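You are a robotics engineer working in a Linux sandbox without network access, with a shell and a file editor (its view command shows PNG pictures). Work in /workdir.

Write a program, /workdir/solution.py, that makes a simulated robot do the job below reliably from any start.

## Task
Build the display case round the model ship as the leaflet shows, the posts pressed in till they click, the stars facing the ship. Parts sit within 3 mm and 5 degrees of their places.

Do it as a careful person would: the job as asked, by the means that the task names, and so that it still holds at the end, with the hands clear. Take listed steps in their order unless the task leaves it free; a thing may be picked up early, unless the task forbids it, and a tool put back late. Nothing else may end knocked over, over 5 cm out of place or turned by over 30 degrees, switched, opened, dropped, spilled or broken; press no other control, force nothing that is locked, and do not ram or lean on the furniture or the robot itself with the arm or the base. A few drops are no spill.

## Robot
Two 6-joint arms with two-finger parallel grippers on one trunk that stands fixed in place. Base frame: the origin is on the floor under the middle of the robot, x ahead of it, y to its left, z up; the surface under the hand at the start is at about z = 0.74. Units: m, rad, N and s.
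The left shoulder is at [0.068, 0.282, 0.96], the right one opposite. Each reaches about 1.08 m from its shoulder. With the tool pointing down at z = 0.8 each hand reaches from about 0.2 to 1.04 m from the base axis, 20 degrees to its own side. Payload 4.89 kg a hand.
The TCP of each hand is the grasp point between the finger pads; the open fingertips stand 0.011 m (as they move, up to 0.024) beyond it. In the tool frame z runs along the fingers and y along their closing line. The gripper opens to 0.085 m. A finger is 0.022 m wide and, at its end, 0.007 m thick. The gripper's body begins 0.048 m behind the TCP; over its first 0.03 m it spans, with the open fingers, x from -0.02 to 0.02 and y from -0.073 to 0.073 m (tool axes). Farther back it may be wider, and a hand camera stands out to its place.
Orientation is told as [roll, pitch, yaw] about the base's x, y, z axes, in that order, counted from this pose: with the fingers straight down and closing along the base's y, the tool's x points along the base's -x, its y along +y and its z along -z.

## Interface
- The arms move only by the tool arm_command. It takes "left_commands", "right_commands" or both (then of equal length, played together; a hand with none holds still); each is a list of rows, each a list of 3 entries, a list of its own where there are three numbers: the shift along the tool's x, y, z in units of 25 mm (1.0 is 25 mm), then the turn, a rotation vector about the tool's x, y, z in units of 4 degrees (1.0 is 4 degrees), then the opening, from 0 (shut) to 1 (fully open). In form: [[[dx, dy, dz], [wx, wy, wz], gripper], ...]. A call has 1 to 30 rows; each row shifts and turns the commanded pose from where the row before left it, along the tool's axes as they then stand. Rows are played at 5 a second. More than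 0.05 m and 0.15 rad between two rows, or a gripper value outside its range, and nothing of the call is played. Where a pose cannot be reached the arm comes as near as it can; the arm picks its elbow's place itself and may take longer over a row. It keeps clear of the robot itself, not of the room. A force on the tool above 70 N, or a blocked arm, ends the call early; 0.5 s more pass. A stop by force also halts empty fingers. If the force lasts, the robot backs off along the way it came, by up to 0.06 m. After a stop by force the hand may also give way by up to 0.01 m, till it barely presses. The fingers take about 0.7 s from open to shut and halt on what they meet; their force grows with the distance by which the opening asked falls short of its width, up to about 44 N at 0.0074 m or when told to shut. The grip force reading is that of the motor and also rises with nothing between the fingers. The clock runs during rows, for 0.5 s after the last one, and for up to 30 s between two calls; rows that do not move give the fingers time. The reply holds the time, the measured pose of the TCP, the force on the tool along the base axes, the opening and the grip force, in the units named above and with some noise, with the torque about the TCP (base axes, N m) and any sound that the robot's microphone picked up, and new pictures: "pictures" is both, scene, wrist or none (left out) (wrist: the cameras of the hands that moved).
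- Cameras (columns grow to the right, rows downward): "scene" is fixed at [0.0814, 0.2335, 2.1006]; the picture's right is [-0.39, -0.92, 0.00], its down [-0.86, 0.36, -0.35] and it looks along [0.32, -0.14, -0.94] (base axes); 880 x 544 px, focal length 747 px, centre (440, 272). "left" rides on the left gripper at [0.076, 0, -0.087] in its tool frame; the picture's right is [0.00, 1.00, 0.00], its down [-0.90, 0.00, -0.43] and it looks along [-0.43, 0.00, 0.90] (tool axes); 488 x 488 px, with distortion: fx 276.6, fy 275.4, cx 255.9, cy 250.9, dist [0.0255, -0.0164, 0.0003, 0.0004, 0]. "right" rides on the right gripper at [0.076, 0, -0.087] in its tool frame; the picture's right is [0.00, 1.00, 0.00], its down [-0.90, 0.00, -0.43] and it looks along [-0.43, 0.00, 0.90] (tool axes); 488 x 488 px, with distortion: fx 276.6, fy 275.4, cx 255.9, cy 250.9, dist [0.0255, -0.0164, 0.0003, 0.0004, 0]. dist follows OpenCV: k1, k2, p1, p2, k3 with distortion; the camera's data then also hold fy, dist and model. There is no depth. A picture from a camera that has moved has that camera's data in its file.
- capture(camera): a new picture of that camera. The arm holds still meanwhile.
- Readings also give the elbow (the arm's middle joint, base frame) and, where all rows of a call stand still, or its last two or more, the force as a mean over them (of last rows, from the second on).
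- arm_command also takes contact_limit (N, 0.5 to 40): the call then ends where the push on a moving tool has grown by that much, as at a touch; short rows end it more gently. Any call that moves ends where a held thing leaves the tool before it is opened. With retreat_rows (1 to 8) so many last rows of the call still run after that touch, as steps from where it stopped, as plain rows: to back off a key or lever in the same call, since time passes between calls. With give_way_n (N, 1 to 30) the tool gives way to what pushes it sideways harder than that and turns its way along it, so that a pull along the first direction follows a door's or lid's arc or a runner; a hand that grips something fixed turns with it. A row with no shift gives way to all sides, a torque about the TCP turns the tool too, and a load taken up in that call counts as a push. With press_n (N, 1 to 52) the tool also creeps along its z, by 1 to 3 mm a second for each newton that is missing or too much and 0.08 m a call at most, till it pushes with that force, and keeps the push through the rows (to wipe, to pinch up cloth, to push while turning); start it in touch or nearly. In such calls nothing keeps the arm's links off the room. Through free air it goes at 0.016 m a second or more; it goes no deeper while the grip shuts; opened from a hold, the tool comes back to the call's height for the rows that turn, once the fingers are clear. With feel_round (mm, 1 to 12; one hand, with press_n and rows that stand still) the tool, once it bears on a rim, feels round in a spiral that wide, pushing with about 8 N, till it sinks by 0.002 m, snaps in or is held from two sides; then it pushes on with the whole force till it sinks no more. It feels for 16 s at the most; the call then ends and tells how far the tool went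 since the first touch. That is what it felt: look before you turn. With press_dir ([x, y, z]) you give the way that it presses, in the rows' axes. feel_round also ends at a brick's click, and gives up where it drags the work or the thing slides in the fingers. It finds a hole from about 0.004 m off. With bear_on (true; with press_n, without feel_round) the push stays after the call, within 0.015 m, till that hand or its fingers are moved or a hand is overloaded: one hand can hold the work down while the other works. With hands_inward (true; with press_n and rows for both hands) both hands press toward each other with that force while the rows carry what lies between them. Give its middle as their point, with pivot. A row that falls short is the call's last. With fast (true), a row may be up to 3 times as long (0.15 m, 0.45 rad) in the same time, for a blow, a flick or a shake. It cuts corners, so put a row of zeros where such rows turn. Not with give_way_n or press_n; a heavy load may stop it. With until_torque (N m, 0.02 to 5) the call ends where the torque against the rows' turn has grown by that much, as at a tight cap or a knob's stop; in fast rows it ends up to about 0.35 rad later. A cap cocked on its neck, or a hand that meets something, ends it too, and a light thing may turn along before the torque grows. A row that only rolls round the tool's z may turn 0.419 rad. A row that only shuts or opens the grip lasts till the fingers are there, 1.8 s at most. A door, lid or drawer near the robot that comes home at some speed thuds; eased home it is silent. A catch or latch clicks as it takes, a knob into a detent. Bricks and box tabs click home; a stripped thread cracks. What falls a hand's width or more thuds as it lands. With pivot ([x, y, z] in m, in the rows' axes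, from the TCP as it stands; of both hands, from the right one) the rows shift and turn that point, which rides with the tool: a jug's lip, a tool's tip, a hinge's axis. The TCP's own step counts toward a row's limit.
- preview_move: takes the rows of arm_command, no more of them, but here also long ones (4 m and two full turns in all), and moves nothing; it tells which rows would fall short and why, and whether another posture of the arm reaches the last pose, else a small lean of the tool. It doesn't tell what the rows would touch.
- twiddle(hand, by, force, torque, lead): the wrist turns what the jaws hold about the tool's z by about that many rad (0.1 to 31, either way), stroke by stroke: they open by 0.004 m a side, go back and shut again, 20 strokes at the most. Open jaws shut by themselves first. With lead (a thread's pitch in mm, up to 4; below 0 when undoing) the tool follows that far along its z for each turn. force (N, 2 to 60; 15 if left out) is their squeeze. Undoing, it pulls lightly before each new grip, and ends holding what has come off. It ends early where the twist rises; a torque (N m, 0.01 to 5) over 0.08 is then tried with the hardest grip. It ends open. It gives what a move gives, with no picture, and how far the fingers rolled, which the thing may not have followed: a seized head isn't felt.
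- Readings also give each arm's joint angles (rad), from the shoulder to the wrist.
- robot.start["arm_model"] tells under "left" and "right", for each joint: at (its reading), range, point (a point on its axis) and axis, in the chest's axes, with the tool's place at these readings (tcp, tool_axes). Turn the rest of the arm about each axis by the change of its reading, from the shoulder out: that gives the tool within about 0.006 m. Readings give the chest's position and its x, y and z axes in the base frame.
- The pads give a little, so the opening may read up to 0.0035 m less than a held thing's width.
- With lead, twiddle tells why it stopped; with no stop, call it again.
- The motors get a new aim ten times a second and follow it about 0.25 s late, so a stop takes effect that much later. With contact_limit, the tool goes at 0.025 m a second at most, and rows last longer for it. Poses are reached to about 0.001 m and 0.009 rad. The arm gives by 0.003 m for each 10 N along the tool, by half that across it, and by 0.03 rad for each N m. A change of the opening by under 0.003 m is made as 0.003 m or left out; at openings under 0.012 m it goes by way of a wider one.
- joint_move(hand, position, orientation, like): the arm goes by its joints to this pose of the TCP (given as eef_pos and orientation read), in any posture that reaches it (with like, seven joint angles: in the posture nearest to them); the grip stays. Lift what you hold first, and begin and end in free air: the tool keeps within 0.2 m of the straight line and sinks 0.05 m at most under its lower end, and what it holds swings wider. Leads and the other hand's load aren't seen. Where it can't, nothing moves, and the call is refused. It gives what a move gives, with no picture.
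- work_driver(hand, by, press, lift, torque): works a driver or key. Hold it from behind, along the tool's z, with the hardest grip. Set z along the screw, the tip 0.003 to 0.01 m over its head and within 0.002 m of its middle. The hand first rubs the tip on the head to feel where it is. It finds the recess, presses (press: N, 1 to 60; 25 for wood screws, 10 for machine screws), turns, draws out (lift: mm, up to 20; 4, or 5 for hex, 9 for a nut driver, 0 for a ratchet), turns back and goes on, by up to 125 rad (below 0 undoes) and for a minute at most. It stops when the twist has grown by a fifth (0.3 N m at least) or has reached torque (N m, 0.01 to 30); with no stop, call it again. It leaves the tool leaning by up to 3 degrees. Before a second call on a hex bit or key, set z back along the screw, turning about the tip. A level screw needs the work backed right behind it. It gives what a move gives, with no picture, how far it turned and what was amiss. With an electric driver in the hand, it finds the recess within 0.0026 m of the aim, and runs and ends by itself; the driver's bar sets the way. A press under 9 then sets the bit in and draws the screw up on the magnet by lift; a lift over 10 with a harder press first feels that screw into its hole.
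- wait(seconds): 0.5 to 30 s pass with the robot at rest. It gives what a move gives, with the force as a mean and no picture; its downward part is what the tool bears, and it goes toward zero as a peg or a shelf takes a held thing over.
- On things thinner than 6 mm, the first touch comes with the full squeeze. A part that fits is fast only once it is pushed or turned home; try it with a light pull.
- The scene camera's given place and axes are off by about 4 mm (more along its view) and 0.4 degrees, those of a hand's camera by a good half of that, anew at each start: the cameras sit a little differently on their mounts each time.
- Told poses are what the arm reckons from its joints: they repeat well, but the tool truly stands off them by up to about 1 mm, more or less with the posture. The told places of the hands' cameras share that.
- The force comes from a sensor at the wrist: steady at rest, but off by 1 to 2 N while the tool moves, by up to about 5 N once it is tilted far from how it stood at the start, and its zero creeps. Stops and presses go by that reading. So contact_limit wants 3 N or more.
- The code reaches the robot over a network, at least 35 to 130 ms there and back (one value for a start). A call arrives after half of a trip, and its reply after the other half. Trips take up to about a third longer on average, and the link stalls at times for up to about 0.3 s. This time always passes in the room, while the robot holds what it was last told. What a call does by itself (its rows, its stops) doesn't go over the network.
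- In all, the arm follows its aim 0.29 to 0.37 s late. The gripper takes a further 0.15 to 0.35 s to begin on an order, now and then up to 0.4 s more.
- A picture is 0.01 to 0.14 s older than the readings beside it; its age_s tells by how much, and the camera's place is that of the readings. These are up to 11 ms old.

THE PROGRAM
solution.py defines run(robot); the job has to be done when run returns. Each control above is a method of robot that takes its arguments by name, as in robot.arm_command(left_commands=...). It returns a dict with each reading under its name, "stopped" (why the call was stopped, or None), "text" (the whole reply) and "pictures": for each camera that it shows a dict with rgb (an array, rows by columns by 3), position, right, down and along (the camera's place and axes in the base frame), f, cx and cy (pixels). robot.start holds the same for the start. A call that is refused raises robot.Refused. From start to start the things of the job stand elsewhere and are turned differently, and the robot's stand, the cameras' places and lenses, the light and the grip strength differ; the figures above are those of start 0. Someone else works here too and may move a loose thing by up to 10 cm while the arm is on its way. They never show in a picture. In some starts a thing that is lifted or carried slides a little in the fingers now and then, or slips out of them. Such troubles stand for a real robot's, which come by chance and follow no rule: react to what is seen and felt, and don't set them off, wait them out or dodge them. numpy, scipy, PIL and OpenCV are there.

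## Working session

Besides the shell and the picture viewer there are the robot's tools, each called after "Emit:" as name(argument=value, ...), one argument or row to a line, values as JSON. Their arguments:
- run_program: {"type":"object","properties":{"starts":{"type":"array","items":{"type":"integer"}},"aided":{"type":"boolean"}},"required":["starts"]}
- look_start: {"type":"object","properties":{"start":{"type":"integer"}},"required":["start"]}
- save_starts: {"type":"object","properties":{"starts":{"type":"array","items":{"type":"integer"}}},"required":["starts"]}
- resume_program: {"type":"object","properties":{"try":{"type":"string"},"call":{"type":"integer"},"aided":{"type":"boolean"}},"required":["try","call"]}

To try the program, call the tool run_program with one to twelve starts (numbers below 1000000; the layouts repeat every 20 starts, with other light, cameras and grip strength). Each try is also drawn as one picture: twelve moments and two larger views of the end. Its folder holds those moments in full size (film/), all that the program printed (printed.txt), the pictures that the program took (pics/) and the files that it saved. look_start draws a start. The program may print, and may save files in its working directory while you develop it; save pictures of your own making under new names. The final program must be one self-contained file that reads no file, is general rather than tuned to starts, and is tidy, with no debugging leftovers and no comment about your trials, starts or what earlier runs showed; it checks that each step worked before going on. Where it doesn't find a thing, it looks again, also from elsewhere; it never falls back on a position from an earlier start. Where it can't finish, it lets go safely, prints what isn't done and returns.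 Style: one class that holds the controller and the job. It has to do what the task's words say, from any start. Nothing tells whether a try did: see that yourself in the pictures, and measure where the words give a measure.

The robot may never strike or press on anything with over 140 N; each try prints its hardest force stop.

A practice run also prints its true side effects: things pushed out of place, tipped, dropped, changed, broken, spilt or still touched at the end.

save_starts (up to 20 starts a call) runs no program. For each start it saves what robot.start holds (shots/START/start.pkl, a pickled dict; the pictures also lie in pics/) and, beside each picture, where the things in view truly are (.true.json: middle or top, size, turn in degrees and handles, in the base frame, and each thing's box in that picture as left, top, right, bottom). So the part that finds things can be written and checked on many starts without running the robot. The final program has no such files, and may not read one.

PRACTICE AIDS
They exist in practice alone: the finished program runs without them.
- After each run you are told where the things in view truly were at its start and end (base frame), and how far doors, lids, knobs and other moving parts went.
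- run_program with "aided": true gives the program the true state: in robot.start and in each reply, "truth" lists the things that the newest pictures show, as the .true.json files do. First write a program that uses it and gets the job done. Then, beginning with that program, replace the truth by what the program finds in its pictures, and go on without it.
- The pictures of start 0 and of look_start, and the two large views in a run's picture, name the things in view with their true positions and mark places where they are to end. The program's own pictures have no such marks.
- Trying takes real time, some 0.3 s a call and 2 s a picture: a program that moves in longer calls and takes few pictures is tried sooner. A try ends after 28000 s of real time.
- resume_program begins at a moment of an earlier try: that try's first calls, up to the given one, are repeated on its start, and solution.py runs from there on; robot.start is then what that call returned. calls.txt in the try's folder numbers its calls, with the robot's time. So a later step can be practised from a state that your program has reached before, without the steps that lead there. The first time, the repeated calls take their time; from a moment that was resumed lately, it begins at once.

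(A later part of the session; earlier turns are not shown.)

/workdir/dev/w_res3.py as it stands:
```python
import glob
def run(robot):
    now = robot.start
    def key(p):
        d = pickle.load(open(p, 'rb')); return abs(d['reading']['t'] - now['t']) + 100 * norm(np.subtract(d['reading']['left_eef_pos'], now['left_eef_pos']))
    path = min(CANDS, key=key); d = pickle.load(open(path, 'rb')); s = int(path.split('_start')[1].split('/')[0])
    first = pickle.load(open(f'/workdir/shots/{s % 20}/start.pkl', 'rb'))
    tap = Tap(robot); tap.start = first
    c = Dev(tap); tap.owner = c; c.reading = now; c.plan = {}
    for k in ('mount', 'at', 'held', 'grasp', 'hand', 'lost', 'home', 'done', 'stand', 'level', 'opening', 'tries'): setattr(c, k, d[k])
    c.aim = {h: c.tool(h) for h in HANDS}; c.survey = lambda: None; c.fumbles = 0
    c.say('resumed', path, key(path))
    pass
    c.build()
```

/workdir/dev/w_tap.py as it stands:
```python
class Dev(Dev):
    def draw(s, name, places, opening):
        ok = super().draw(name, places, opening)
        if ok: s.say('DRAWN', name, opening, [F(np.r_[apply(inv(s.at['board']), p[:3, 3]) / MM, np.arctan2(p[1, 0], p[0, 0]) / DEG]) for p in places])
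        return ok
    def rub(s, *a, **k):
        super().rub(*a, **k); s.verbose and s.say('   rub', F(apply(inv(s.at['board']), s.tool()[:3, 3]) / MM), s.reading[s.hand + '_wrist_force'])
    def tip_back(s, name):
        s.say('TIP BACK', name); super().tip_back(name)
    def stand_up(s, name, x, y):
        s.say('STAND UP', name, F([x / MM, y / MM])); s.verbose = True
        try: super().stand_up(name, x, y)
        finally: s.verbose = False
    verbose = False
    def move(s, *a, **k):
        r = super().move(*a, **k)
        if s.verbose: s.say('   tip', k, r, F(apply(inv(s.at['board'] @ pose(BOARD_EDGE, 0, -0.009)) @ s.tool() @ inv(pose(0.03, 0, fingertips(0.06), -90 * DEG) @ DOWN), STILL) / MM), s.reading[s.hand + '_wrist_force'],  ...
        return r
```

```bash
cd /workdir/dev; cat > w_c.py <<'E'
ATTEMPTS = 10
CANDS = [f'/workdir/runs/{r}/v{n:03d}.pkl' for r, n in (('052_start20', 56), ('052_start21', 142), ('052_start19', 125))]
E
./build.sh dev/w_log.py dev/w_tap.py dev/w_c.py dev/w_res3.py; cat src/10_head.py
```

```text
"""Builds the display case round the model ship: ship, posts, starry panel, clear panels, cover.

Things are found by laying edge models of them over the pictures. Each hand first feels the plinth's height and
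fits its camera to it. Every part is looked at before it is taken and again over its place, is lowered by touch,
and is checked once it is let go. A part that has been moved or has slipped out is searched for and taken again.
Poses are 4 x 4 matrices in m; the models are drawn in mm.
"""
import contextlib
import functools
import itertools

import cv2
import numpy as np
from numpy.linalg import inv, norm
from scipy.optimize import linear_sum_assignment
from scipy.spatial import ConvexHull
from scipy.spatial.transform import Rotation

MM, DEG = 0.001, np.pi / 180
MM_DEG = np.repeat([MM, DEG], 3)
HANDS = ('left', 'right')
DOWN = np.diag([-1.0, 1.0, -1.0, 1.0])  # the tool with its fingers down and its camera toward the robot
HERE = np.eye(4)
STILL = [0.0, 0.0, 0.0]
CORNERS = ((1, 1), (-1, 1), (1, -1), (-1, -1))
TABLE = 0.74  # rough height; the hands measure it
HALF_WIDTH = 0.6  # the table stands in a corner: the arms stay within its width
LINK_RADIUS = 0.065
FULL_OPENING = 0.085
GIVE = 0.53 * MM  # how far the arm's aim sinks under the tool for each newton of push
CELL = 0.003
GRID = np.mgrid[0.26:1.14:CELL, -HALF_WIDTH:HALF_WIDTH:CELL, 0:1].transpose(1, 2, 3, 0)[:, :, 0]


# ----- Poses -----

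def pose(x=0.0, y=0.0, z=0.0, yaw=0.0, pitch=0.0, roll=0.0):
    T = np.eye(4)
    T[:3, :3], T[:3, 3] = Rotation.from_euler('xyz', [roll, pitch, yaw]).as_matrix(), (x, y, z)
    return T


def step(twist):
    """The pose that a shift and a rotation vector make; also for an array of them."""
    twist = np.array(twist, float)
    T = np.tile(HERE, (*twist.shape[:-1], 1, 1))
    T[..., :3, :3], T[..., :3, 3] = Rotation.from_rotvec(twist[..., 3:]).as_matrix(), twist[..., :3]
    return T


def twist_of(T):
    return np.r_[T[:3, 3], Rotation.from_matrix(T[:3, :3]).as_rotvec()]


def apply(T, points):
    return np.asarray(points) @ T[:3, :3].T + T[:3, 3]


def shifted(T, x=0.0, y=0.0, z=0.0):
    """The pose moved along the base's axes."""
    T = T.copy()
    T[:3, 3] += x, y, z
    return T


def at_height(T, z):
    return shifted(T, z=z - T[2, 3])


def heading(tool):
    """A tool's turn about the vertical; also for an array of tool poses."""
    T = tool @ DOWN
    return np.arctan2(T[..., 1, 0] - T[..., 0, 1], T[..., 0, 0] + T[..., 1, 1])


def lean(tool):
    """The level rotation vector by which a tool leans after its turn about the vertical."""
    return twist_of(tool @ DOWN @ pose(yaw=-heading(tool)))[3:]


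def effort(tools):
    """How awkward tool poses are: it grows with their lean and their turn, and is huge where they face backward."""
    tilt, turn = np.arccos(np.clip(-tools[..., 2, 2], -1, 1)) / DEG, heading(tools)
    return tilt ** 2 / 60 + 3 * np.abs(turn + 0.1) + 1000 * (np.abs(turn) > 165 * DEG)


def blend(a, b, shares):
    """Tool poses between two others; they never turn through the back, where the wrist ends."""
    start, end = (np.r_[T[:3, 3], lean(T), STILL, 0, 0, heading(T)] for T in (a, b))
    between = start + np.multiply.outer(shares, end - start)
    return step(between[..., :6]) @ step(between[..., 6:]) @ DOWN


def line(corners, stride, turn):
    """Tool poses along straight legs, at most stride (m) and turn (rad) apart; the first corner is left out."""
    poses = []
    for a, b in zip(corners, corners[1:]):
        angle = abs(heading(b) - heading(a)) + norm(lean(b) - lean(a))
        count = np.ceil(max(norm((b - a)[:3, 3]) / stride, angle / turn, 1e-6))
        poses += list(blend(a, b, np.arange(1, count + 1) / count))
    return poses


def distinct(features, radius, count):
    """The indices of the first so many rows that are more than a radius apart."""
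    free, chosen = np.ones(len(features), bool), []
    while free.any() and len(chosen) < count:
        chosen.append(free.argmax())
        free &= norm(features - features[chosen[-1]], axis=1) > radius
    return chosen


# ----- Models -----

def box(x0, x1, y0, y1, z0, z1):
    return [(x, y, z) for x in (x0, x1) for y in (y0, y1) for z in (z0, z1)]


def prism(outline, y0, y1):
    return [(x, y, z) for x, z in outline for y in (y0, y1)]


def slope(x0, x1, y0, y1, z0):
    return prism([(x0, z0), (x0, z0 + 1.7), (x1, z0 + 9.6), (x1, z0)], y0, y1)


def ring(x, y, z, radius, count):
    return [(x + radius * np.cos(a), y + radius * np.sin(a), z) for a in np.arange(count) * 2 * np.pi / count]


def oblong(half_x, half_y, z):
    return [(half_x * a, half_y * b, z) for a, b in ((1, 1), (-1, 1), (-1, -1), (1, -1))]


def model(solids=(), clear=(), marks=(), piece=10, faint=12.0, channels=np.eye(3)):
    """Face planes, edges and short edge pieces of convex solids, each given by its corners in mm.

    Clear solids hide nothing and show all their edges; marks are mere outlines. An edge counts as seen
    where the picture, mixed by channels, changes across it by about faint or more.
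    """
    hulls, edges = [], []
    for corners, opaque in [(c, True) for c in solids] + [(c, False) for c in clear]:
        corners = np.unique(np.array(corners, float), axis=0)
        planes = np.unique(ConvexHull(corners).equations.round(5) + 0.0, axis=0)
        hulls.append(planes * [1, 1, 1, MM])
        on = np.abs(corners @ planes[:, :3].T + planes[:, 3]) < 0.02
        for i, j in itertools.combinations(range(len(planes)), 2):
            ends = corners[on[:, i] & on[:, j]]
            if len(ends) == 2:
                edges.append((*ends, planes[i, :3] * opaque, planes[j, :3] * opaque))
    for outline in marks:
        edges += [(a, b, STILL, STILL) for a, b in zip(np.array(outline), np.roll(outline, 1, 0))]
    pieces = []
    for a, b, n1, n2 in edges:
        count = int(np.ceil(norm(b - a) / piece))
        pieces += [((a + (b - a) * (k + 0.5) / count) * MM, (b - a) / count / 2 * MM, n1, n2) for k in range(count)]
    faces = max(map(len, hulls), default=1)
    hulls = np.reshape([np.resize(planes, (faces, 4)) for planes in hulls], (-1, faces, 4))
    wires = np.array(edges)[:, :2] * MM
    return dict(zip(('mid', 'half', 'n1', 'n2'), np.transpose(pieces, (1, 0, 2))), solids=solids, wires=wires,
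                hulls=hulls, opaque=hulls[:len(solids)], low=wires.min((0, 1)), high=wires.max((0, 1)),
                channels=channels / faint)


def pierced(hulls, starts, ends, margin=0.0):
    """Which straight lines run through any of some convex hulls, these grown by a margin."""
    near, far = (hulls[..., :3] @ points.T + hulls[..., 3:] - margin for points in (starts, ends))
    cross = near / np.where(near == far, 1e-9, near - far)
    enter = np.where(near > 0, np.where(far < 0, cross, 2), 0).max(1)
    leave = np.where((far > 0) & (near <= 0), cross, 1).min(1)
    return (enter < leave).any(0)


def crosses(wires, thing, margin):
    """Whether any of some straight lines comes within a margin of a thing (model, pose)."""
    shape, wires = thing[0], apply(inv(thing[1]), wires)
    wires = wires[np.all((wires.max(1) > shape['low'] - margin) & (wires.min(1) < shape['high'] + margin), axis=1)]
    return len(wires) > 0 and pierced(shape['hulls'], wires[:, 0], wires[:, 1], margin).any()


def collide(first, second, margin):
    return any(crosses(apply(T, shape['wires']), other, margin)
               for (shape, T), other in ((first, second), (second, first)))


def fingertips(width):
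    """How far the fingertips stand beyond the TCP at an opening, in m."""
    return (23.5 - 12.5 * min(max(width, 0) / FULL_OPENING, 1) ** 2.5) * MM


@functools.lru_cache(None)
def gripper_model(width_mm, whole):
    """Fingers, links and palm in the tool frame; whole adds the camera and the wrist."""
    half, tip = width_mm / 2, fingertips(width_mm * MM) / MM
    solids = [box(-22, 22, -45, 45, -100, -46)]
    for s in (1, -1):
        solids.append(box(-11, 11, s * half, s * (half + 7), tip - 38, tip))
        solids.append(box(-8, 8, s * half, s * (half + 11), tip - 8, tip - 8)
                      + box(-12, 12, s * half, s * (half + 14), tip - 32, tip - 32))
        solids.append(box(-20, 20, s * half, s * (half + 24), tip - 33, tip - 33)
                      + box(-20, 20, s * min(half, 20), s * (50 + 0.6 * half), -75, -75))
    if whole:
        solids += [box(-60, 102, -38, 38, -125, -70), box(-50, 50, -50, 50, -300, -100)]
    return model(solids)


# ----- The things of the job; x points to the back of the table, y to the left -----

RACK_HEIGHT = 23.5
RACKS = [pose(x * MM, 225 * MM) for x in (-75, -25, 25, 75)]
HOLDERS = [pose(-100 * MM, y * MM, 16 * MM) for y in (-165, -225, -285, -345)]
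RAILS = pose(50 * MM, -250 * MM, 10 * MM)
BOARD_EDGE = -0.15
FORECOURT = pose(-0.21, 0.02, -0.009, 90 * DEG)  # the table in front of the board
ROUND_THE_RACKS = [[], [(-0.2, 0.39, 0)], [(0, 0.45, 0), (-0.2, 0.39, 0)]]  # low ways to the forecourt

BOARD = model([box(x + s * 2.1, x + s * 10, 185, 265, 0, RACK_HEIGHT) for x in (-75, -25, 25, 75) for s in (1, -1)]
              + [box(-115, -85, y - 15, y + 15, 0, 16) for y in (-165, -225, -285, -345)]
              + [box(-20, 120, y - 5, y + 5, 0, 9.6) for y in (-205, -295)], marks=[oblong(144, 414, 0)], piece=15)
TABLE_TOP = model([box(-500, 500, -700, 700, -60, -9), box(-150, 150, -420, 420, -9, 0)], piece=20)
LEAFLET = model([prism([(157, -9), (298, 256), (352, -9)], -212, 212)], piece=20)
PLINTH = model([box(-72, 72, -102, 102, -24, 0), box(-6, 6, -9, 9, 0, 18), box(-2.5, 2.5, -6, 6, 18, 27)])
PLINTH_RIM = model(marks=[oblong(72, 102, -1.5)], faint=6, channels=np.array([[-1.0], [2.0], [-1.0]]))
SHIP = model([slope(-56.3, -32.3, -8, 8, 0), box(-32.3, 39.7, -8, 8, 0, 9.6), slope(-32.3, -16.3, -8, 8, 9.6),
              box(-16.3, 23.7, -8, 8, 9.6, 19.2), box(23.7, 39.7, -8, 8, 9.6, 19.2),
              slope(-16.3, -0.3, -8, 8, 19.2), box(-0.3, 23.7, -8, 8, 19.2, 28.8)]
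             + [slope(-24.3, -8.3, s * 24, s * 40, 0) for s in (1, -1)]
             + [box(-8.3, 39.7, s * 24, s * 40, 0, 9.6) for s in (1, -1)]
             + [box(-0.3, 23.7, s * 8, s * 32, 9.6, 12.8) for s in (1, -1)], piece=8)
POST = model([box(a * 1.6, a * 8, b * 1.6, b * 8, 0, 87.7) + box(a * 3.3, a * 8, b * 3.3, b * 8, 91, 91)
              for a, b in CORNERS] + [box(-3, 3, -3, 3, 0, 88), box(-5, 5, -5, 5, -12, 0),
                                      box(-1.8, 1.8, -1.8, 1.8, 88, 95) + [(0, 0, 100)]])
COVER = model([ring(0, 0, 4, 11.1, 16) + ring(0, 0, 25.3, 11.1, 16)], [box(-68, 68, -98, 98, 0, 3)],
              [ring(56 * a, 86 * b, 3, 2.9, 8) for a, b in CORNERS], piece=15, faint=4)

# Coloured spots (colour, weight, place in mm) that a thing is first searched by; the best score is 1.
SHIP_SPOTS = [('red', 0.25, (12, 0, 29)), ('red', 0.25, (-16, 32, 6)), ('red', 0.25, (-16, -32, 6)),
              ('blue', 0.25, (-8, 0, 25))]
PLINTH_SPOTS = [('green', weight / 16, (a * u * (72 + margin), b * v * (102 + margin), 0))
                for weight, margin in ((1, 10), (-1, -10))
                for a, b in CORNERS for u, v in ((1, 0.25), (1, 0.75), (0.25, 1), (0.75, 1))]
PLANET = np.array([[-1.5, -45, 60]]) * MM  # on the starry side of the starry panel

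HALF_TURN = pose(yaw=np.pi)
QUARTER_TURNS = [pose(yaw=k * np.pi / 2) for k in range(4)]
PANEL_TURNS = [HERE, HALF_TURN, pose(z=0.09, roll=np.pi), pose(z=0.09, pitch=np.pi)]


def holds(width, spots, yaws, pitches, rolls=(0,), depths=(0,)):
    """Tool poses on a part, and their costs: the fingertips lie some depth beyond a spot and the tool leans
    about that (mm and degrees). The first spot, yaw and depth are the best."""
    costs, tools = [], []
    for (i, spot), (j, yaw), (k, depth), pitch, roll in itertools.product(
            enumerate(spots), enumerate(yaws), enumerate(depths), pitches, rolls):
        costs.append(4 * i + j + 4 * k + 3 * abs(roll))
        tools.append(pose(*np.multiply(spot, MM), yaw * DEG) @ DOWN @ pose(pitch=pitch * DEG, roll=roll * DEG)
                     @ pose(z=depth * MM - fingertips(width)))
    return np.array(costs), np.array(tools)


# What is known of each kind of part:
#   body: half the size of the box that it is searched by when it has fallen, in mm
#   turns: the turns that leave it the same
#   rests: poses in which it can lie on the table and be taken up again
#   holds, width, opening: the ways to grip it, its width there, the opening to come with
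#   looks: where it is looked at from, as shifts of the grip along the tool's axes
#   loose, slide: how far it may be off where it waits, and in the fingers (mm and degrees, as for fit)
#   play: how far it can slide down before it leaves the fingers
#   depth, slack: how deep it goes into its place, and how far over that it may stop and still have gone in
#   top, gap: a point on its top for the fingertips to push on, and their opening for that
#   forces: the pushes, in N, that are tried in turn to get it home
SHIP_KIND = dict(
    shape=SHIP, turns=[HERE], width=0.016, opening=0.034, looks=[(0, 0, -0.11), (0, 0, -0.04)],
    holds=holds(0.016, [(0, 0, 15.2), (-13, 0, 15.2), (-13, 0, 18.2), (-28, 0, 9.2)], (0, 180), range(-40, 41, 8),
                range(-24, 25, 6)),
    loose=(4, 4, 3, 4, 4, 4), slide=(2, 0.5, 3, 3, 3, 0.5), play=0.015, depth=0.009, slack=0.005,
    top=(0.006, 0, 0.0305), gap=0.0, forces=(8,))
POST_KIND = dict(
    shape=POST, body=(8, 8, 45.5), turns=QUARTER_TURNS, width=0.016, opening=0.026, looks=[(0, 0, -0.055)],
    holds=holds(0.016, [(0, 0, z) for z in (62, 74, 45, 84, 28, 10)], (0,), range(-180, 180, 15), depths=(4.3, 0, -2)),
    rests=[pose(z=0.008, yaw=yaw * DEG, pitch=np.pi / 2) @ pose(z=-0.045) for yaw in range(0, 360, 45)],
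    loose=(1.5, 1.5, 0.5, 0.3, 0.3, 1), slide=(0.3, 0.2, 5, 0.1, 0.5, 0.2), play=0.033, depth=0.012, slack=0.005,
    top=(0, 0, 0.091), gap=0.007, forces=(8, 14, 20, 26, 33, 41, 50))
COVER_KIND = dict(
    shape=COVER, body=(68, 98, 1.5), turns=[HERE, HALF_TURN], width=0.022, opening=0.047, looks=[(0, 0, -0.05)],
    holds=holds(0.022, [(0, 0, 7), (0, 0, 12)], (0, 45, -45, 90, -90), range(-45, 46, 15)),
    loose=(3, 3, 0.5, 0.2, 0.2, 2), slide=(0.7, 0.2, 1.5, 0.2, 1, 1), play=0.02, depth=0.01, slack=0.004,
    top=(0, 0, 0.0253), gap=0.0, forces=(5,))


def panel_kind(half, clear=True):
    """What is known of a panel of this half length, in mm."""
    plate = [box(-1.5, 1.5, -half, half, 0, 90)]
    spots = [(0, 0, 52.5), (0, 0, 68)] + [(0, s * (half - inset), z)
                                          for inset, z in ((28, 62), (24, 45), (15, 75)) for s in (1, -1)]
    return dict(
        shape=model(clear=plate, piece=15, faint=4) if clear else model(plate, piece=15, faint=6),
        body=(1.5, half, 45), turns=PANEL_TURNS if clear else [HERE], width=0.003, opening=0.016,
        looks=[(0, 0.045, -0.06)], holds=holds(0.003, spots, (-90, 90), range(-90, 91, 15)),
        loose=(0.7, 2, 0.3, 0.1, 0.5, 0.3), slide=None, play=0.032, depth=0.093, slack=0.04,
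        top=(0, 0, 0.09), gap=0.0, forces=(5,))


# The parts in the leaflet's order, with the hand that takes each and its place on the plinth.
PARTS = {
    'ship': dict(SHIP_KIND, hand='left', place=pose(0, 0, 0.018, 90 * DEG)),
    'back left post': dict(POST_KIND, hand='left', place=pose(0.056, 0.086)),
    'front left post': dict(POST_KIND, hand='right', place=pose(-0.056, 0.086)),
    'back right post': dict(POST_KIND, hand='right', place=pose(0.056, -0.086)),
    'front right post': dict(POST_KIND, hand='right', place=pose(-0.056, -0.086)),
    'starry panel': dict(panel_kind(82, clear=False), hand='left', place=pose(0.056, 0)),
    'right panel': dict(panel_kind(52), hand='left', place=pose(0, -0.086, yaw=90 * DEG)),
    'left panel': dict(panel_kind(52), hand='left', place=pose(0, 0.086, yaw=90 * DEG)),
    'front panel': dict(panel_kind(82), hand='left', place=pose(-0.056, 0)),
    'cover': dict(COVER_KIND, hand='right', place=pose(0, 0, 0.091)),
}
POSTS = [name for name in PARTS if name.endswith('post')]
PANELS = [name for name in PARTS if name.endswith('panel')]
SHAPES = dict({name: part['shape'] for name, part in PARTS.items()}, board=BOARD, plinth=PLINTH)

PARKED = {'left': pose(0.42, 0.39, 1.03) @ DOWN, 'right': pose(0.42, -0.39, 1.03) @ DOWN}
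ELBOW_ROOM = 0.21  # how far the working arm stays from the parked hand
FREE_AIR = (0.58, 0.0, 1.15)
OVERHEAD = TABLE + 0.21  # a height of the tool that clears all things on the board
LOOKOUTS = [(0.62, 0), (0.62, 0.3), (0.62, -0.3), (0.42, 0.15), (0.42, -0.15), (0.8, 0.35), (0.8, -0.35)]
STATIONS = [(-0.02, 0, 0), (-0.05, 0.1, 0), (-0.12, 0, 0), (-0.05, -0.1, 0), (-0.03, 0, 70), (-0.03, 0, -70)]
CLOSE_STATIONS = [(0, 0, -100), (0, 0, -35), (0, 0, 35), (0, 0, 100)]  # x, y and yaw of the tool about a place
# A fit begins with random trials at these scales and ends with least squares on edges within these widths (pixels).
FIT_ROUNDS = [((1, 0.5, 0.25, 0.1), 0), ((0.5, 0.2, 0.08), 0), ((), 1.5), ((), 1), ((), 0.7), ((), 0.7)]
ATTEMPTS = 14


class CaseBuilder:
    """Drives the two arms and does the job. A step that fails raises RuntimeError and is tried again."""

    def __init__(self, robot):
        self.robot = robot
        self.reading = robot.start
        self.level = dict.fromkeys(HANDS, 0.0)  # added to each arm's told height, so that both agree at the plinth
        self.aim = {hand: self.tool(hand) for hand in HANDS}
        self.opening = dict.fromkeys(HANDS, FULL_OPENING)
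        self.mount = {name: inv(self.carrier(name)) @ self.told_camera(picture)
                      for name, picture in robot.start['pictures'].items()}
        self.hand = 'left'  # the hand at work; the other one is parked
        self.held = None  # name of the part in that hand
        self.grasp = None  # that part's pose in the tool frame
        self.at = {}  # poses of the things found, but for the held one
        self.lost = {}  # last poses of the things that have to be searched for
        self.sightings = {}  # close views of the parts that were found again
        self.stand = {}  # where each part can be set down, in the board's frame
        self.home = set()  # the parts that were heard or felt to go home
        self.done = set()  # those that were also seen in their places
        self.fumbles = 0  # how often in a row a part could not be taken
        self.tries = 0  # how often the held part has been brought to its place
        self.clicked = False
        self.random = np.random.default_rng(0)
```

```bash
cd /workdir/dev; cat src/20_see.py src/30_move.py
```

```text
    # ----- Pictures and model fitting -----

    @staticmethod
    def told_camera(picture):
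        T = np.eye(4)
        T[:3, :3] = Rotation.from_matrix(np.c_[picture['right'], picture['down'], picture['along']]).as_matrix()
        T[:3, 3] = picture['position']
        return T

    def carrier(self, camera):
        return self.tool(camera) if camera in HANDS else HERE

    def view_of(self, camera, picture):
        """A picture with its camera's data, its colour maps and the fingers that hide a part of it."""
        view = dict(camera=camera, carrier=self.carrier(camera), rgb=picture['rgb'].astype(np.float32), screens=[],
                    focal=np.array([picture['f'], picture.get('fy', picture['f'])]),
                    centre=np.array([picture['cx'], picture['cy']]), dist=np.array(picture.get('dist', np.zeros(5))))
        r, g, b = np.log(cv2.GaussianBlur(view['rgb'], (0, 0), 0.7) + 10).transpose(2, 0, 1)
        view.update(green=np.minimum(g - r - 0.15, g - b + 0.15) / 0.15, red=(r - np.maximum(g, b) - 0.7) / 0.4,
                    blue=(b - np.maximum(r, g) - 0.28) / 0.25, warm=r - b)
        if camera in HANDS:
            view['screens'].append((gripper_model(round(self.width(camera) / MM), False), view['carrier']))
        return view

    def look(self, camera=None):
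        """A picture from the working hand once it has come to rest, or from another camera."""
        if camera:
            return self.view_of(camera, self.robot.capture(camera=camera)['pictures'][camera])
        self.command(self.rest(2), pictures='wrist')
        return self.view_of(self.hand, self.reading['pictures'].get(self.hand)
                            or self.robot.capture(camera=self.hand)['pictures'][self.hand])

    def camera(self, view):
        return view['carrier'] @ self.mount[view['camera']]

    @staticmethod
    def pixels(view, local):
        """Where points of the camera's frame appear in the picture."""
        depth = np.maximum(local[..., 2], 0.005)
        x, y = np.clip(local[..., 0] / depth, -1.5, 1.5), np.clip(local[..., 1] / depth, -1.5, 1.5)
        k1, k2, p1, p2, k3 = view['dist']
        r2 = x * x + y * y
        gain = 1 + r2 * (k1 + r2 * (k2 + r2 * k3))
        bent = np.stack([x * gain + 2 * p1 * x * y + p2 * (r2 + 2 * x * x),
                         y * gain + p1 * (r2 + 2 * y * y) + 2 * p2 * x * y], -1)
        return bent * view['focal'] + view['centre']

    def project(self, view, points):
        return self.pixels(view, apply(inv(self.camera(view)), points))

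    def sample(self, view, image, points):
        """The values of an image made from the view at points of the room; zero outside it."""
        uv = np.rint(self.project(view, points)).astype(int) + 1
        padded = np.pad(image, [(1, 1), (1, 1)] + [(0, 0)] * (image.ndim - 2))
        return padded[np.clip(uv[..., 1], 0, len(padded) - 1), np.clip(uv[..., 0], 0, padded.shape[1] - 1)]

    def in_sight(self, view, points, screens=()):
        """Which points are inside the picture and behind none of the screens (model, pose)."""
        uv = self.project(view, points)
        free = np.all((uv > 3) & (uv < np.array(view['rgb'].shape[1::-1]) - 4), axis=-1)
        eye = self.camera(view)[None, :3, 3]
        for shape, T in [*view['screens'], *screens]:
            free[free] = ~pierced(shape['opaque'], apply(inv(T), points[free]), apply(inv(T), eye))
        return free

    def edges(self, view, shape, T, screens, pivot, reach):
        """A model's visible edge pieces: how sharply the picture changes across each, within reach pixels,
        and how far each moves in the picture as the model moves about the pivot or the camera on its mount."""
        camera = self.camera(view)
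        to_eye = apply(inv(T), camera[:3, 3]) - shape['mid']
        to_eye /= norm(to_eye, axis=1, keepdims=True)
        n1, n2 = shape['n1'], shape['n2']
        face1, face2 = (to_eye * n1).sum(1) >= 0, (to_eye * n2).sum(1) >= 0
        keep = np.where((n1 * n2).sum(1) > 0.85, face1 != face2, face1 | face2)
        probe = shape['mid'] + 0.15 * MM * (n1 + n2) + 0.5 * MM * to_eye
        probes = apply(T, probe[keep] + np.array([0.8, 0, -0.8])[:, None, None] * shape['half'][keep])
        keep[keep] = self.in_sight(view, probes, screens).all(0)
        local = apply(inv(camera) @ T, shape['mid'][keep])
        along = shape['half'][keep] @ (inv(camera) @ T)[:3, :3].T
        tangent = (self.pixels(view, local + along) - self.pixels(view, local - along)) / 2
        length = norm(tangent, axis=1)
        local, tangent, length = (a[length > 0.8] for a in (local, tangent, length))
        if not len(local):
            return None
        uv, normal = self.pixels(view, local), tangent[:, ::-1] * [1, -1] / length[:, None]
        grid = (uv[:, None, None] + np.linspace(-0.8, 0.8, 7)[:, None, None] * tangent[:, None, None]
                + np.arange(-reach - 1, reach + 1.1, 0.5)[:, None] * normal[:, None, None])
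        colour = cv2.remap(view['rgb'], grid.reshape(len(uv), -1, 2).astype(np.float32), None, cv2.INTER_LINEAR,
                           borderMode=cv2.BORDER_REPLICATE).reshape(len(uv), 7, -1, 3).mean(1)
        change = (colour[:, 4:] + colour[:, 3:-1] - colour[:, 1:-3] - colour[:, :-4]) / 2
        pull = np.stack([((self.pixels(view, local + 1e-5 * e) - uv) * normal).sum(1) / 1e-5 for e in np.eye(3)], 1)
        to_pivot = inv(pivot) @ camera
        arm, turned = apply(to_pivot, local), pull @ to_pivot[:3, :3].T
        return dict(sharp=norm(change @ shape['channels'], axis=-1), weight=np.minimum(length / 4, 1),
                    moves=np.c_[turned, np.cross(arm, turned), -pull, -np.cross(local, pull)], uv=uv, tangent=tangent)

    def gather(self, views, group, T, screens, pivot, reach):
        """The visible edge pieces of a whole group in several views."""
        members = [(shape, T @ within) for shape, within in group]
        found = [self.edges(view, *member, [*members, *screens], pivot, reach) for view in views for member in members]
        found = [e for e in found if e]
        return {key: np.concatenate([e[key] for e in found]) for key in found[0]} if found else None

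    @staticmethod
    def peaks(sharp, width):
        """Offset (pixels) and height of the likeliest edge in each profile."""
        left, here, right = sharp[:, :-2], sharp[:, 1:-1], sharp[:, 2:]
        offset = (np.arange(here.shape[1]) - here.shape[1] // 2
                  + 0.5 * (right - left) / np.maximum(2 * here - left - right, 1e-6)) / 2
        merit = np.where((here >= left) & (here > right), np.sqrt(here) * np.exp(-0.5 * (offset / width) ** 2), 0)
        best = np.arange(len(sharp)), merit.argmax(1)
        return np.where(merit[best] > 0, offset[best], 9), np.where(merit[best] > 0, here[best], 0)

    def support(self, group, T, views, screens):
        """The share of a group's visible edges that the pictures bear out."""
        e = self.gather(views, group, T, screens, T, 12)
        if e is None:
            return 0.0
        miss, height = self.peaks(e['sharp'], 1.0)
        grain = np.quantile(e['sharp'], 0.25)
        return e['weight'] @ ((np.abs(miss) < 1.1) & (height > max(0.5, 2.8 * grain))) / (e['weight'].sum() + 2)

    def fit(self, group, guess, views, spread, screens=(), pivot=None, mount_spread=(0,) * 6):
        """Moves a group [(model, pose in the group)] till its edges lie on those of the pictures.

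        spread tells how far the guess may be off, in mm along and degrees about the pivot's axes; with
        mount_spread the camera's mount is fitted too. Returns the pose and its support.
        """
        sigma = np.r_[spread * MM_DEG, mount_spread * MM_DEG]
        offset = HERE if pivot is None else inv(guess) @ pivot
        T, state = guess, np.zeros(12)
        for scales, width in FIT_ROUNDS:
            e = self.gather(views, group, T, screens, T @ offset, 24 if scales else 4)
            if e is None:
                return guess, 0.0
            moves, change = e['moves'] * sigma, np.zeros(12)
            merit = e['sharp'] / (e['sharp'] + 1) * e['weight'][:, None] / e['weight'].sum()
            for scale in scales:
                trials = change + np.r_[np.zeros((1, 12)), self.random.normal(0, scale, (500, 12))] * (sigma > 0)
                columns = np.clip(np.rint(2 * trials @ moves.T + 48), 0, 96).astype(int)
                score = merit[np.arange(len(merit)), columns].sum(1) - 0.004 * ((state + trials) ** 2).sum(1)
                change = trials[score.argmax()]
            if width:
                miss, height = self.peaks(e['sharp'], width)
                trust = 2 * e['weight'] * height ** 2 / (height ** 2 + 1)
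                for _ in range(5):
                    w = trust / (1 + ((miss - moves @ change) / (0.6 * width)) ** 2) ** 2
                    change = np.linalg.solve(moves.T * w @ moves + np.eye(12), moves.T @ (w * miss) - state)
            state += change
            T = T @ offset @ step((change * sigma)[:6]) @ inv(offset)
            self.mount[views[0]['camera']] = self.mount[views[0]['camera']] @ step((change * sigma)[6:])
        return T, self.support(group, T, views, screens)

    def things(self, *leave_out):
        """(model, pose) of all that has been found and isn't in the hand."""
        return [(SHAPES[name], T) for name, T in self.at.items() if name not in leave_out]

    def screens(self, *leave_out):
        held = self.held and self.held not in leave_out
        return self.things(*leave_out) + ([(SHAPES[self.held], self.held_pose())] if held else [])

    def fit_thing(self, name, guess, views, spread, pivot=None):
        return self.fit([(SHAPES[name], HERE)], guess, views, spread, self.screens(name), pivot)

    # ----- Arms -----

    def tool(self, hand=None):
        hand = hand or self.hand
        roll, pitch, yaw = self.reading[hand + '_orientation']
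        return shifted(pose(*self.reading[hand + '_eef_pos'], yaw, pitch, roll) @ DOWN, z=self.level[hand])

    def width(self, hand=None):
        return self.reading[(hand or self.hand) + '_grip_width']

    def held_pose(self):
        return self.tool() @ self.grasp

    def rest(self, count):
        return [[STILL, STILL, self.opening[self.hand] / FULL_OPENING]] * count

    def lose(self, name, trouble):
        """Notes that a part has to be searched for, and ends the step."""
        self.lost[name] = self.at.pop(name)
        self.home.discard(name)
        self.done.discard(name)
        raise RuntimeError(f'the {name} {trouble}')

    def command(self, rows, **options):
        """Plays rows on the working hand; tells whether a touch ended them. Notes clicks and slips."""
        self.reading = self.robot.arm_command(**{self.hand + '_commands': rows}, **options)
        stopped = self.reading['stopped']
        self.clicked |= any(sound in str(self.reading.get('heard')) for sound in ('snap', 'click'))
        if stopped:
            self.aim[self.hand] = self.tool()
        if self.held and self.width() < PARTS[self.held]['width'] / 2:
            name, self.at[self.held], self.held = self.held, self.held_pose(), None
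            self.lose(name, 'slipped out of the fingers')
        if stopped and not options.keys() & {'contact_limit', 'press_n'}:
            raise RuntimeError(stopped)
        return bool(stopped)

    def rows_through(self, poses):
        steps = [twist_of(inv(a) @ b) for a, b in zip(poses, poses[1:])]
        return [[(s[:3] / 0.025).tolist(), (s[3:] / (4 * DEG)).tolist(), self.rest(1)[0][2]] for s in steps]

    def move(self, *corners, stride=0.035, touch=None):
        """Goes through tool poses in straight legs; with touch (N) it stops at a contact and tells so."""
        poses = [self.aim[self.hand]] + line([self.aim[self.hand], *corners], stride, 0.12)
        rows = self.rows_through(poses) + self.rest(0 if touch else 1)
        for k in range(0, len(rows), 30):
            if self.command(rows[k:k + 30], **({'contact_limit': touch} if touch else {})):
                return True
            self.aim[self.hand] = poses[:k + 31][-1]
        if norm((self.tool() - corners[-1])[:3, 3]) > 0.008:
            self.aim[self.hand] = self.tool()
            raise RuntimeError('the arm fell short')
        return False

    def settle_on(self, goal, point):
        """Feels its way to a tool pose and trims it till a point of the tool frame stands where it should;
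        tells whether a touch stopped it."""
        if self.move(goal, stride=0.005, touch=6):
            return True
        for _ in range(3):
            miss = apply(goal, point) - apply(self.tool(), point)
            if norm(miss * [1, 1, 0.5]) > 0.5 * MM:
                self.move(shifted(self.aim[self.hand], *0.7 * miss))
        return False

    def rise(self, height, **options):
        return self.move(shifted(self.aim[self.hand], z=height), **options)

    def draw_back(self, length):
        self.move(self.aim[self.hand] @ pose(z=-length), stride=0.015)

    def set_opening(self, width):
        if width != self.opening[self.hand]:
            self.opening[self.hand] = width
            self.command(self.rest(1))

    def press(self, force, rows=4, **options):
        """Pushes down with a force and keeps the push."""
        aim = self.aim[self.hand]
        self.command(self.rest(rows), press_n=force, press_dir=(-self.tool()[2, :3]).tolist(), **options)
        push = max(self.reading[self.hand + '_wrist_force'][2], 0)
        self.aim[self.hand] = at_height(self.tool() if options else aim, self.tool()[2, 3] - GIVE * push)

    def rub(self, start, goal, force, direction, dwell=0):
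        """From wherever it stands the tool makes the move between two poses, and keeps up a push in a direction."""
        rows = self.rows_through([start, *line([start, goal], 0.005, 0.05)]) + self.rest(dwell)
        self.command(rows, press_n=force, press_dir=(direction @ start[:3, :3]).tolist())
        self.aim[self.hand] = self.tool()

    def chain(self, hand, angles):
        """The joints' points and axes and the tool's pose at some joint angles."""
        arm, T, home = self.robot.start['arm_model'][hand], np.eye(4), np.eye(4)
        T[:3] = np.c_[np.transpose(self.robot.start['chest axes']), self.robot.start['chest position']]
        T[2, 3] += self.level[hand]
        home[:3] = np.c_[np.transpose(arm['tool_axes']), arm['tcp']]
        points, axes = np.array(arm['point']), np.array(arm['axis'])
        for k, turn in enumerate(step(np.c_[0 * axes, axes * (angles - arm['at'])[:, None]])):
            turn = shifted(turn, *points[k] - apply(turn, points[k]))
            points[k], axes[k], T = apply(T, points[k]), T[:3, :3] @ axes[k], T @ turn
        return points, axes, T @ home

    def obstacles(self, *leave_out):
        fixtures = [(shape, self.at['board']) for shape in (TABLE_TOP, LEAFLET) if 'board' in self.at]
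        return self.things(*leave_out) + fixtures

    def in_reach(self, hand, corners, check_way=False):
        """Whether the arm can take up tool poses in turn: well within its joints' ranges, with its wrist bent,
        within the table's width and with its links off all things and off the parked hand."""
        angles = np.array(self.reading[hand + '_joint angles'], float)
        low, high = np.array(self.robot.start['arm_model'][hand]['range']).T
        parked = PARKED['right' if hand == 'left' else 'left'][:2, 3]
        for corner, start in zip(corners, [self.aim[hand], *corners]):
            way = line([start, corner], 0.08, 0.4)
            for T in way:
                for _ in range(8):
                    points, axes, tool = self.chain(hand, angles)
                    miss = np.r_[(T - tool)[:3, 3], twist_of(T @ inv(tool))[3:]]
                    if norm(miss) < 1e-3:
                        break
                    J = np.r_[np.cross(axes, tool[:3, 3] - points).T, axes.T]
                    change = J.T @ np.linalg.solve(J @ J.T + 1e-4 * np.eye(6), miss)
                    angles = np.clip(angles + change / max(1, np.abs(change).max() / 0.4), low, high)
                if check_way or T is way[-1]:
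                    spare = np.minimum(angles - low, high - angles)[high > low].min()
                    gripper = apply(T, gripper_model(50, True)['wires'])
                    side = max(points[3:, 1].max() + LINK_RADIUS, gripper[..., 1].max())
                    room = norm(np.r_[points[4:, :2], [T[:2, 3]]] - parked, axis=1).min()
                    links = np.stack([points[3:5], points[4:6]], 1)
                    if (norm(miss) > 1e-3 or spare < 0.1 or abs(axes[4] @ axes[6]) > 0.94
                            or side > HALF_WIDTH or room < ELBOW_ROOM
                            or any(crosses(links, thing, LINK_RADIUS) for thing in self.obstacles())):
                        return False
        return True

    def is_clear(self, tools, width, margin, load=(), leave_out=None):
        """Whether the hand at this opening, with a load [(model, pose in the tool)], keeps off all things."""
        moving = [(gripper_model(round(width / MM), True), HERE), *load]
        return not any(collide((shape, tool @ within), thing, margin)
                       for tool in tools for shape, within in moving for thing in self.obstacles(leave_out))

    def travel(self, goal, detours=((),)):
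        """Goes to a height that is clear of all things (with a load, the lowest), across, and on to the goal.

        A load is given room to slide down. detours are lists of places on the board that the way may lead through.
        """
        start = self.aim[self.hand] = blend(self.aim[self.hand], self.tool(), 0.5)  # keeps the aim from drifting
        width, load = self.opening[self.hand], []
        if self.held:
            part = PARTS[self.held]
            width = part['width']
            load = [(part['shape'], inv(T) @ shifted(T, z=0.005 - part['play']) @ self.grasp) for T in (start, goal)]
            load.append((part['shape'], self.grasp))
        low, high = sorted((start[2, 3], goal[2, 3]))
        under, over = list(np.arange(low, high, 0.02)), list(np.arange(high, high + 0.25, 0.01))
        for z, via in itertools.product(under + over if self.held else over + under[::-1], detours):
            places = np.array([start[:3, 3], *(apply(self.at['board'], place) for place in via), goal[:3, 3]])
            covered = np.cumsum(np.r_[0, norm(np.diff(places[:, :2], axis=0), axis=1) + 1e-9])
            across = blend(start, goal, covered / covered[-1])
            across[:, :2, 3], across[:, 2, 3] = places[:, :2], z
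            if (self.is_clear(line(across, 0.016, 0.1), width, 0.01, load)
                    and self.in_reach(self.hand, [*across, goal], check_way=True)):
                self.move(*across, goal)
                return
        raise RuntimeError('no clear way')

    def unwind(self):
        """Frees an arm that has got stuck: up as far as it will go, then by its joints to its first posture."""
        self.aim[self.hand] = self.tool()
        with contextlib.suppress(RuntimeError):
            self.rise(max(FREE_AIR[2] - self.tool()[2, 3], 0))
        if self.tool()[2, 3] > OVERHEAD + 0.1:
            self.reading = self.robot.joint_move(hand=self.hand, position=list(FREE_AIR), orientation=STILL,
                                                 like=list(self.robot.start[self.hand + '_joint angles']))
            self.aim[self.hand] = self.tool()

    def use(self, hand):
        if hand != self.hand:
            self.travel(PARKED[self.hand])
            self.hand = hand
```

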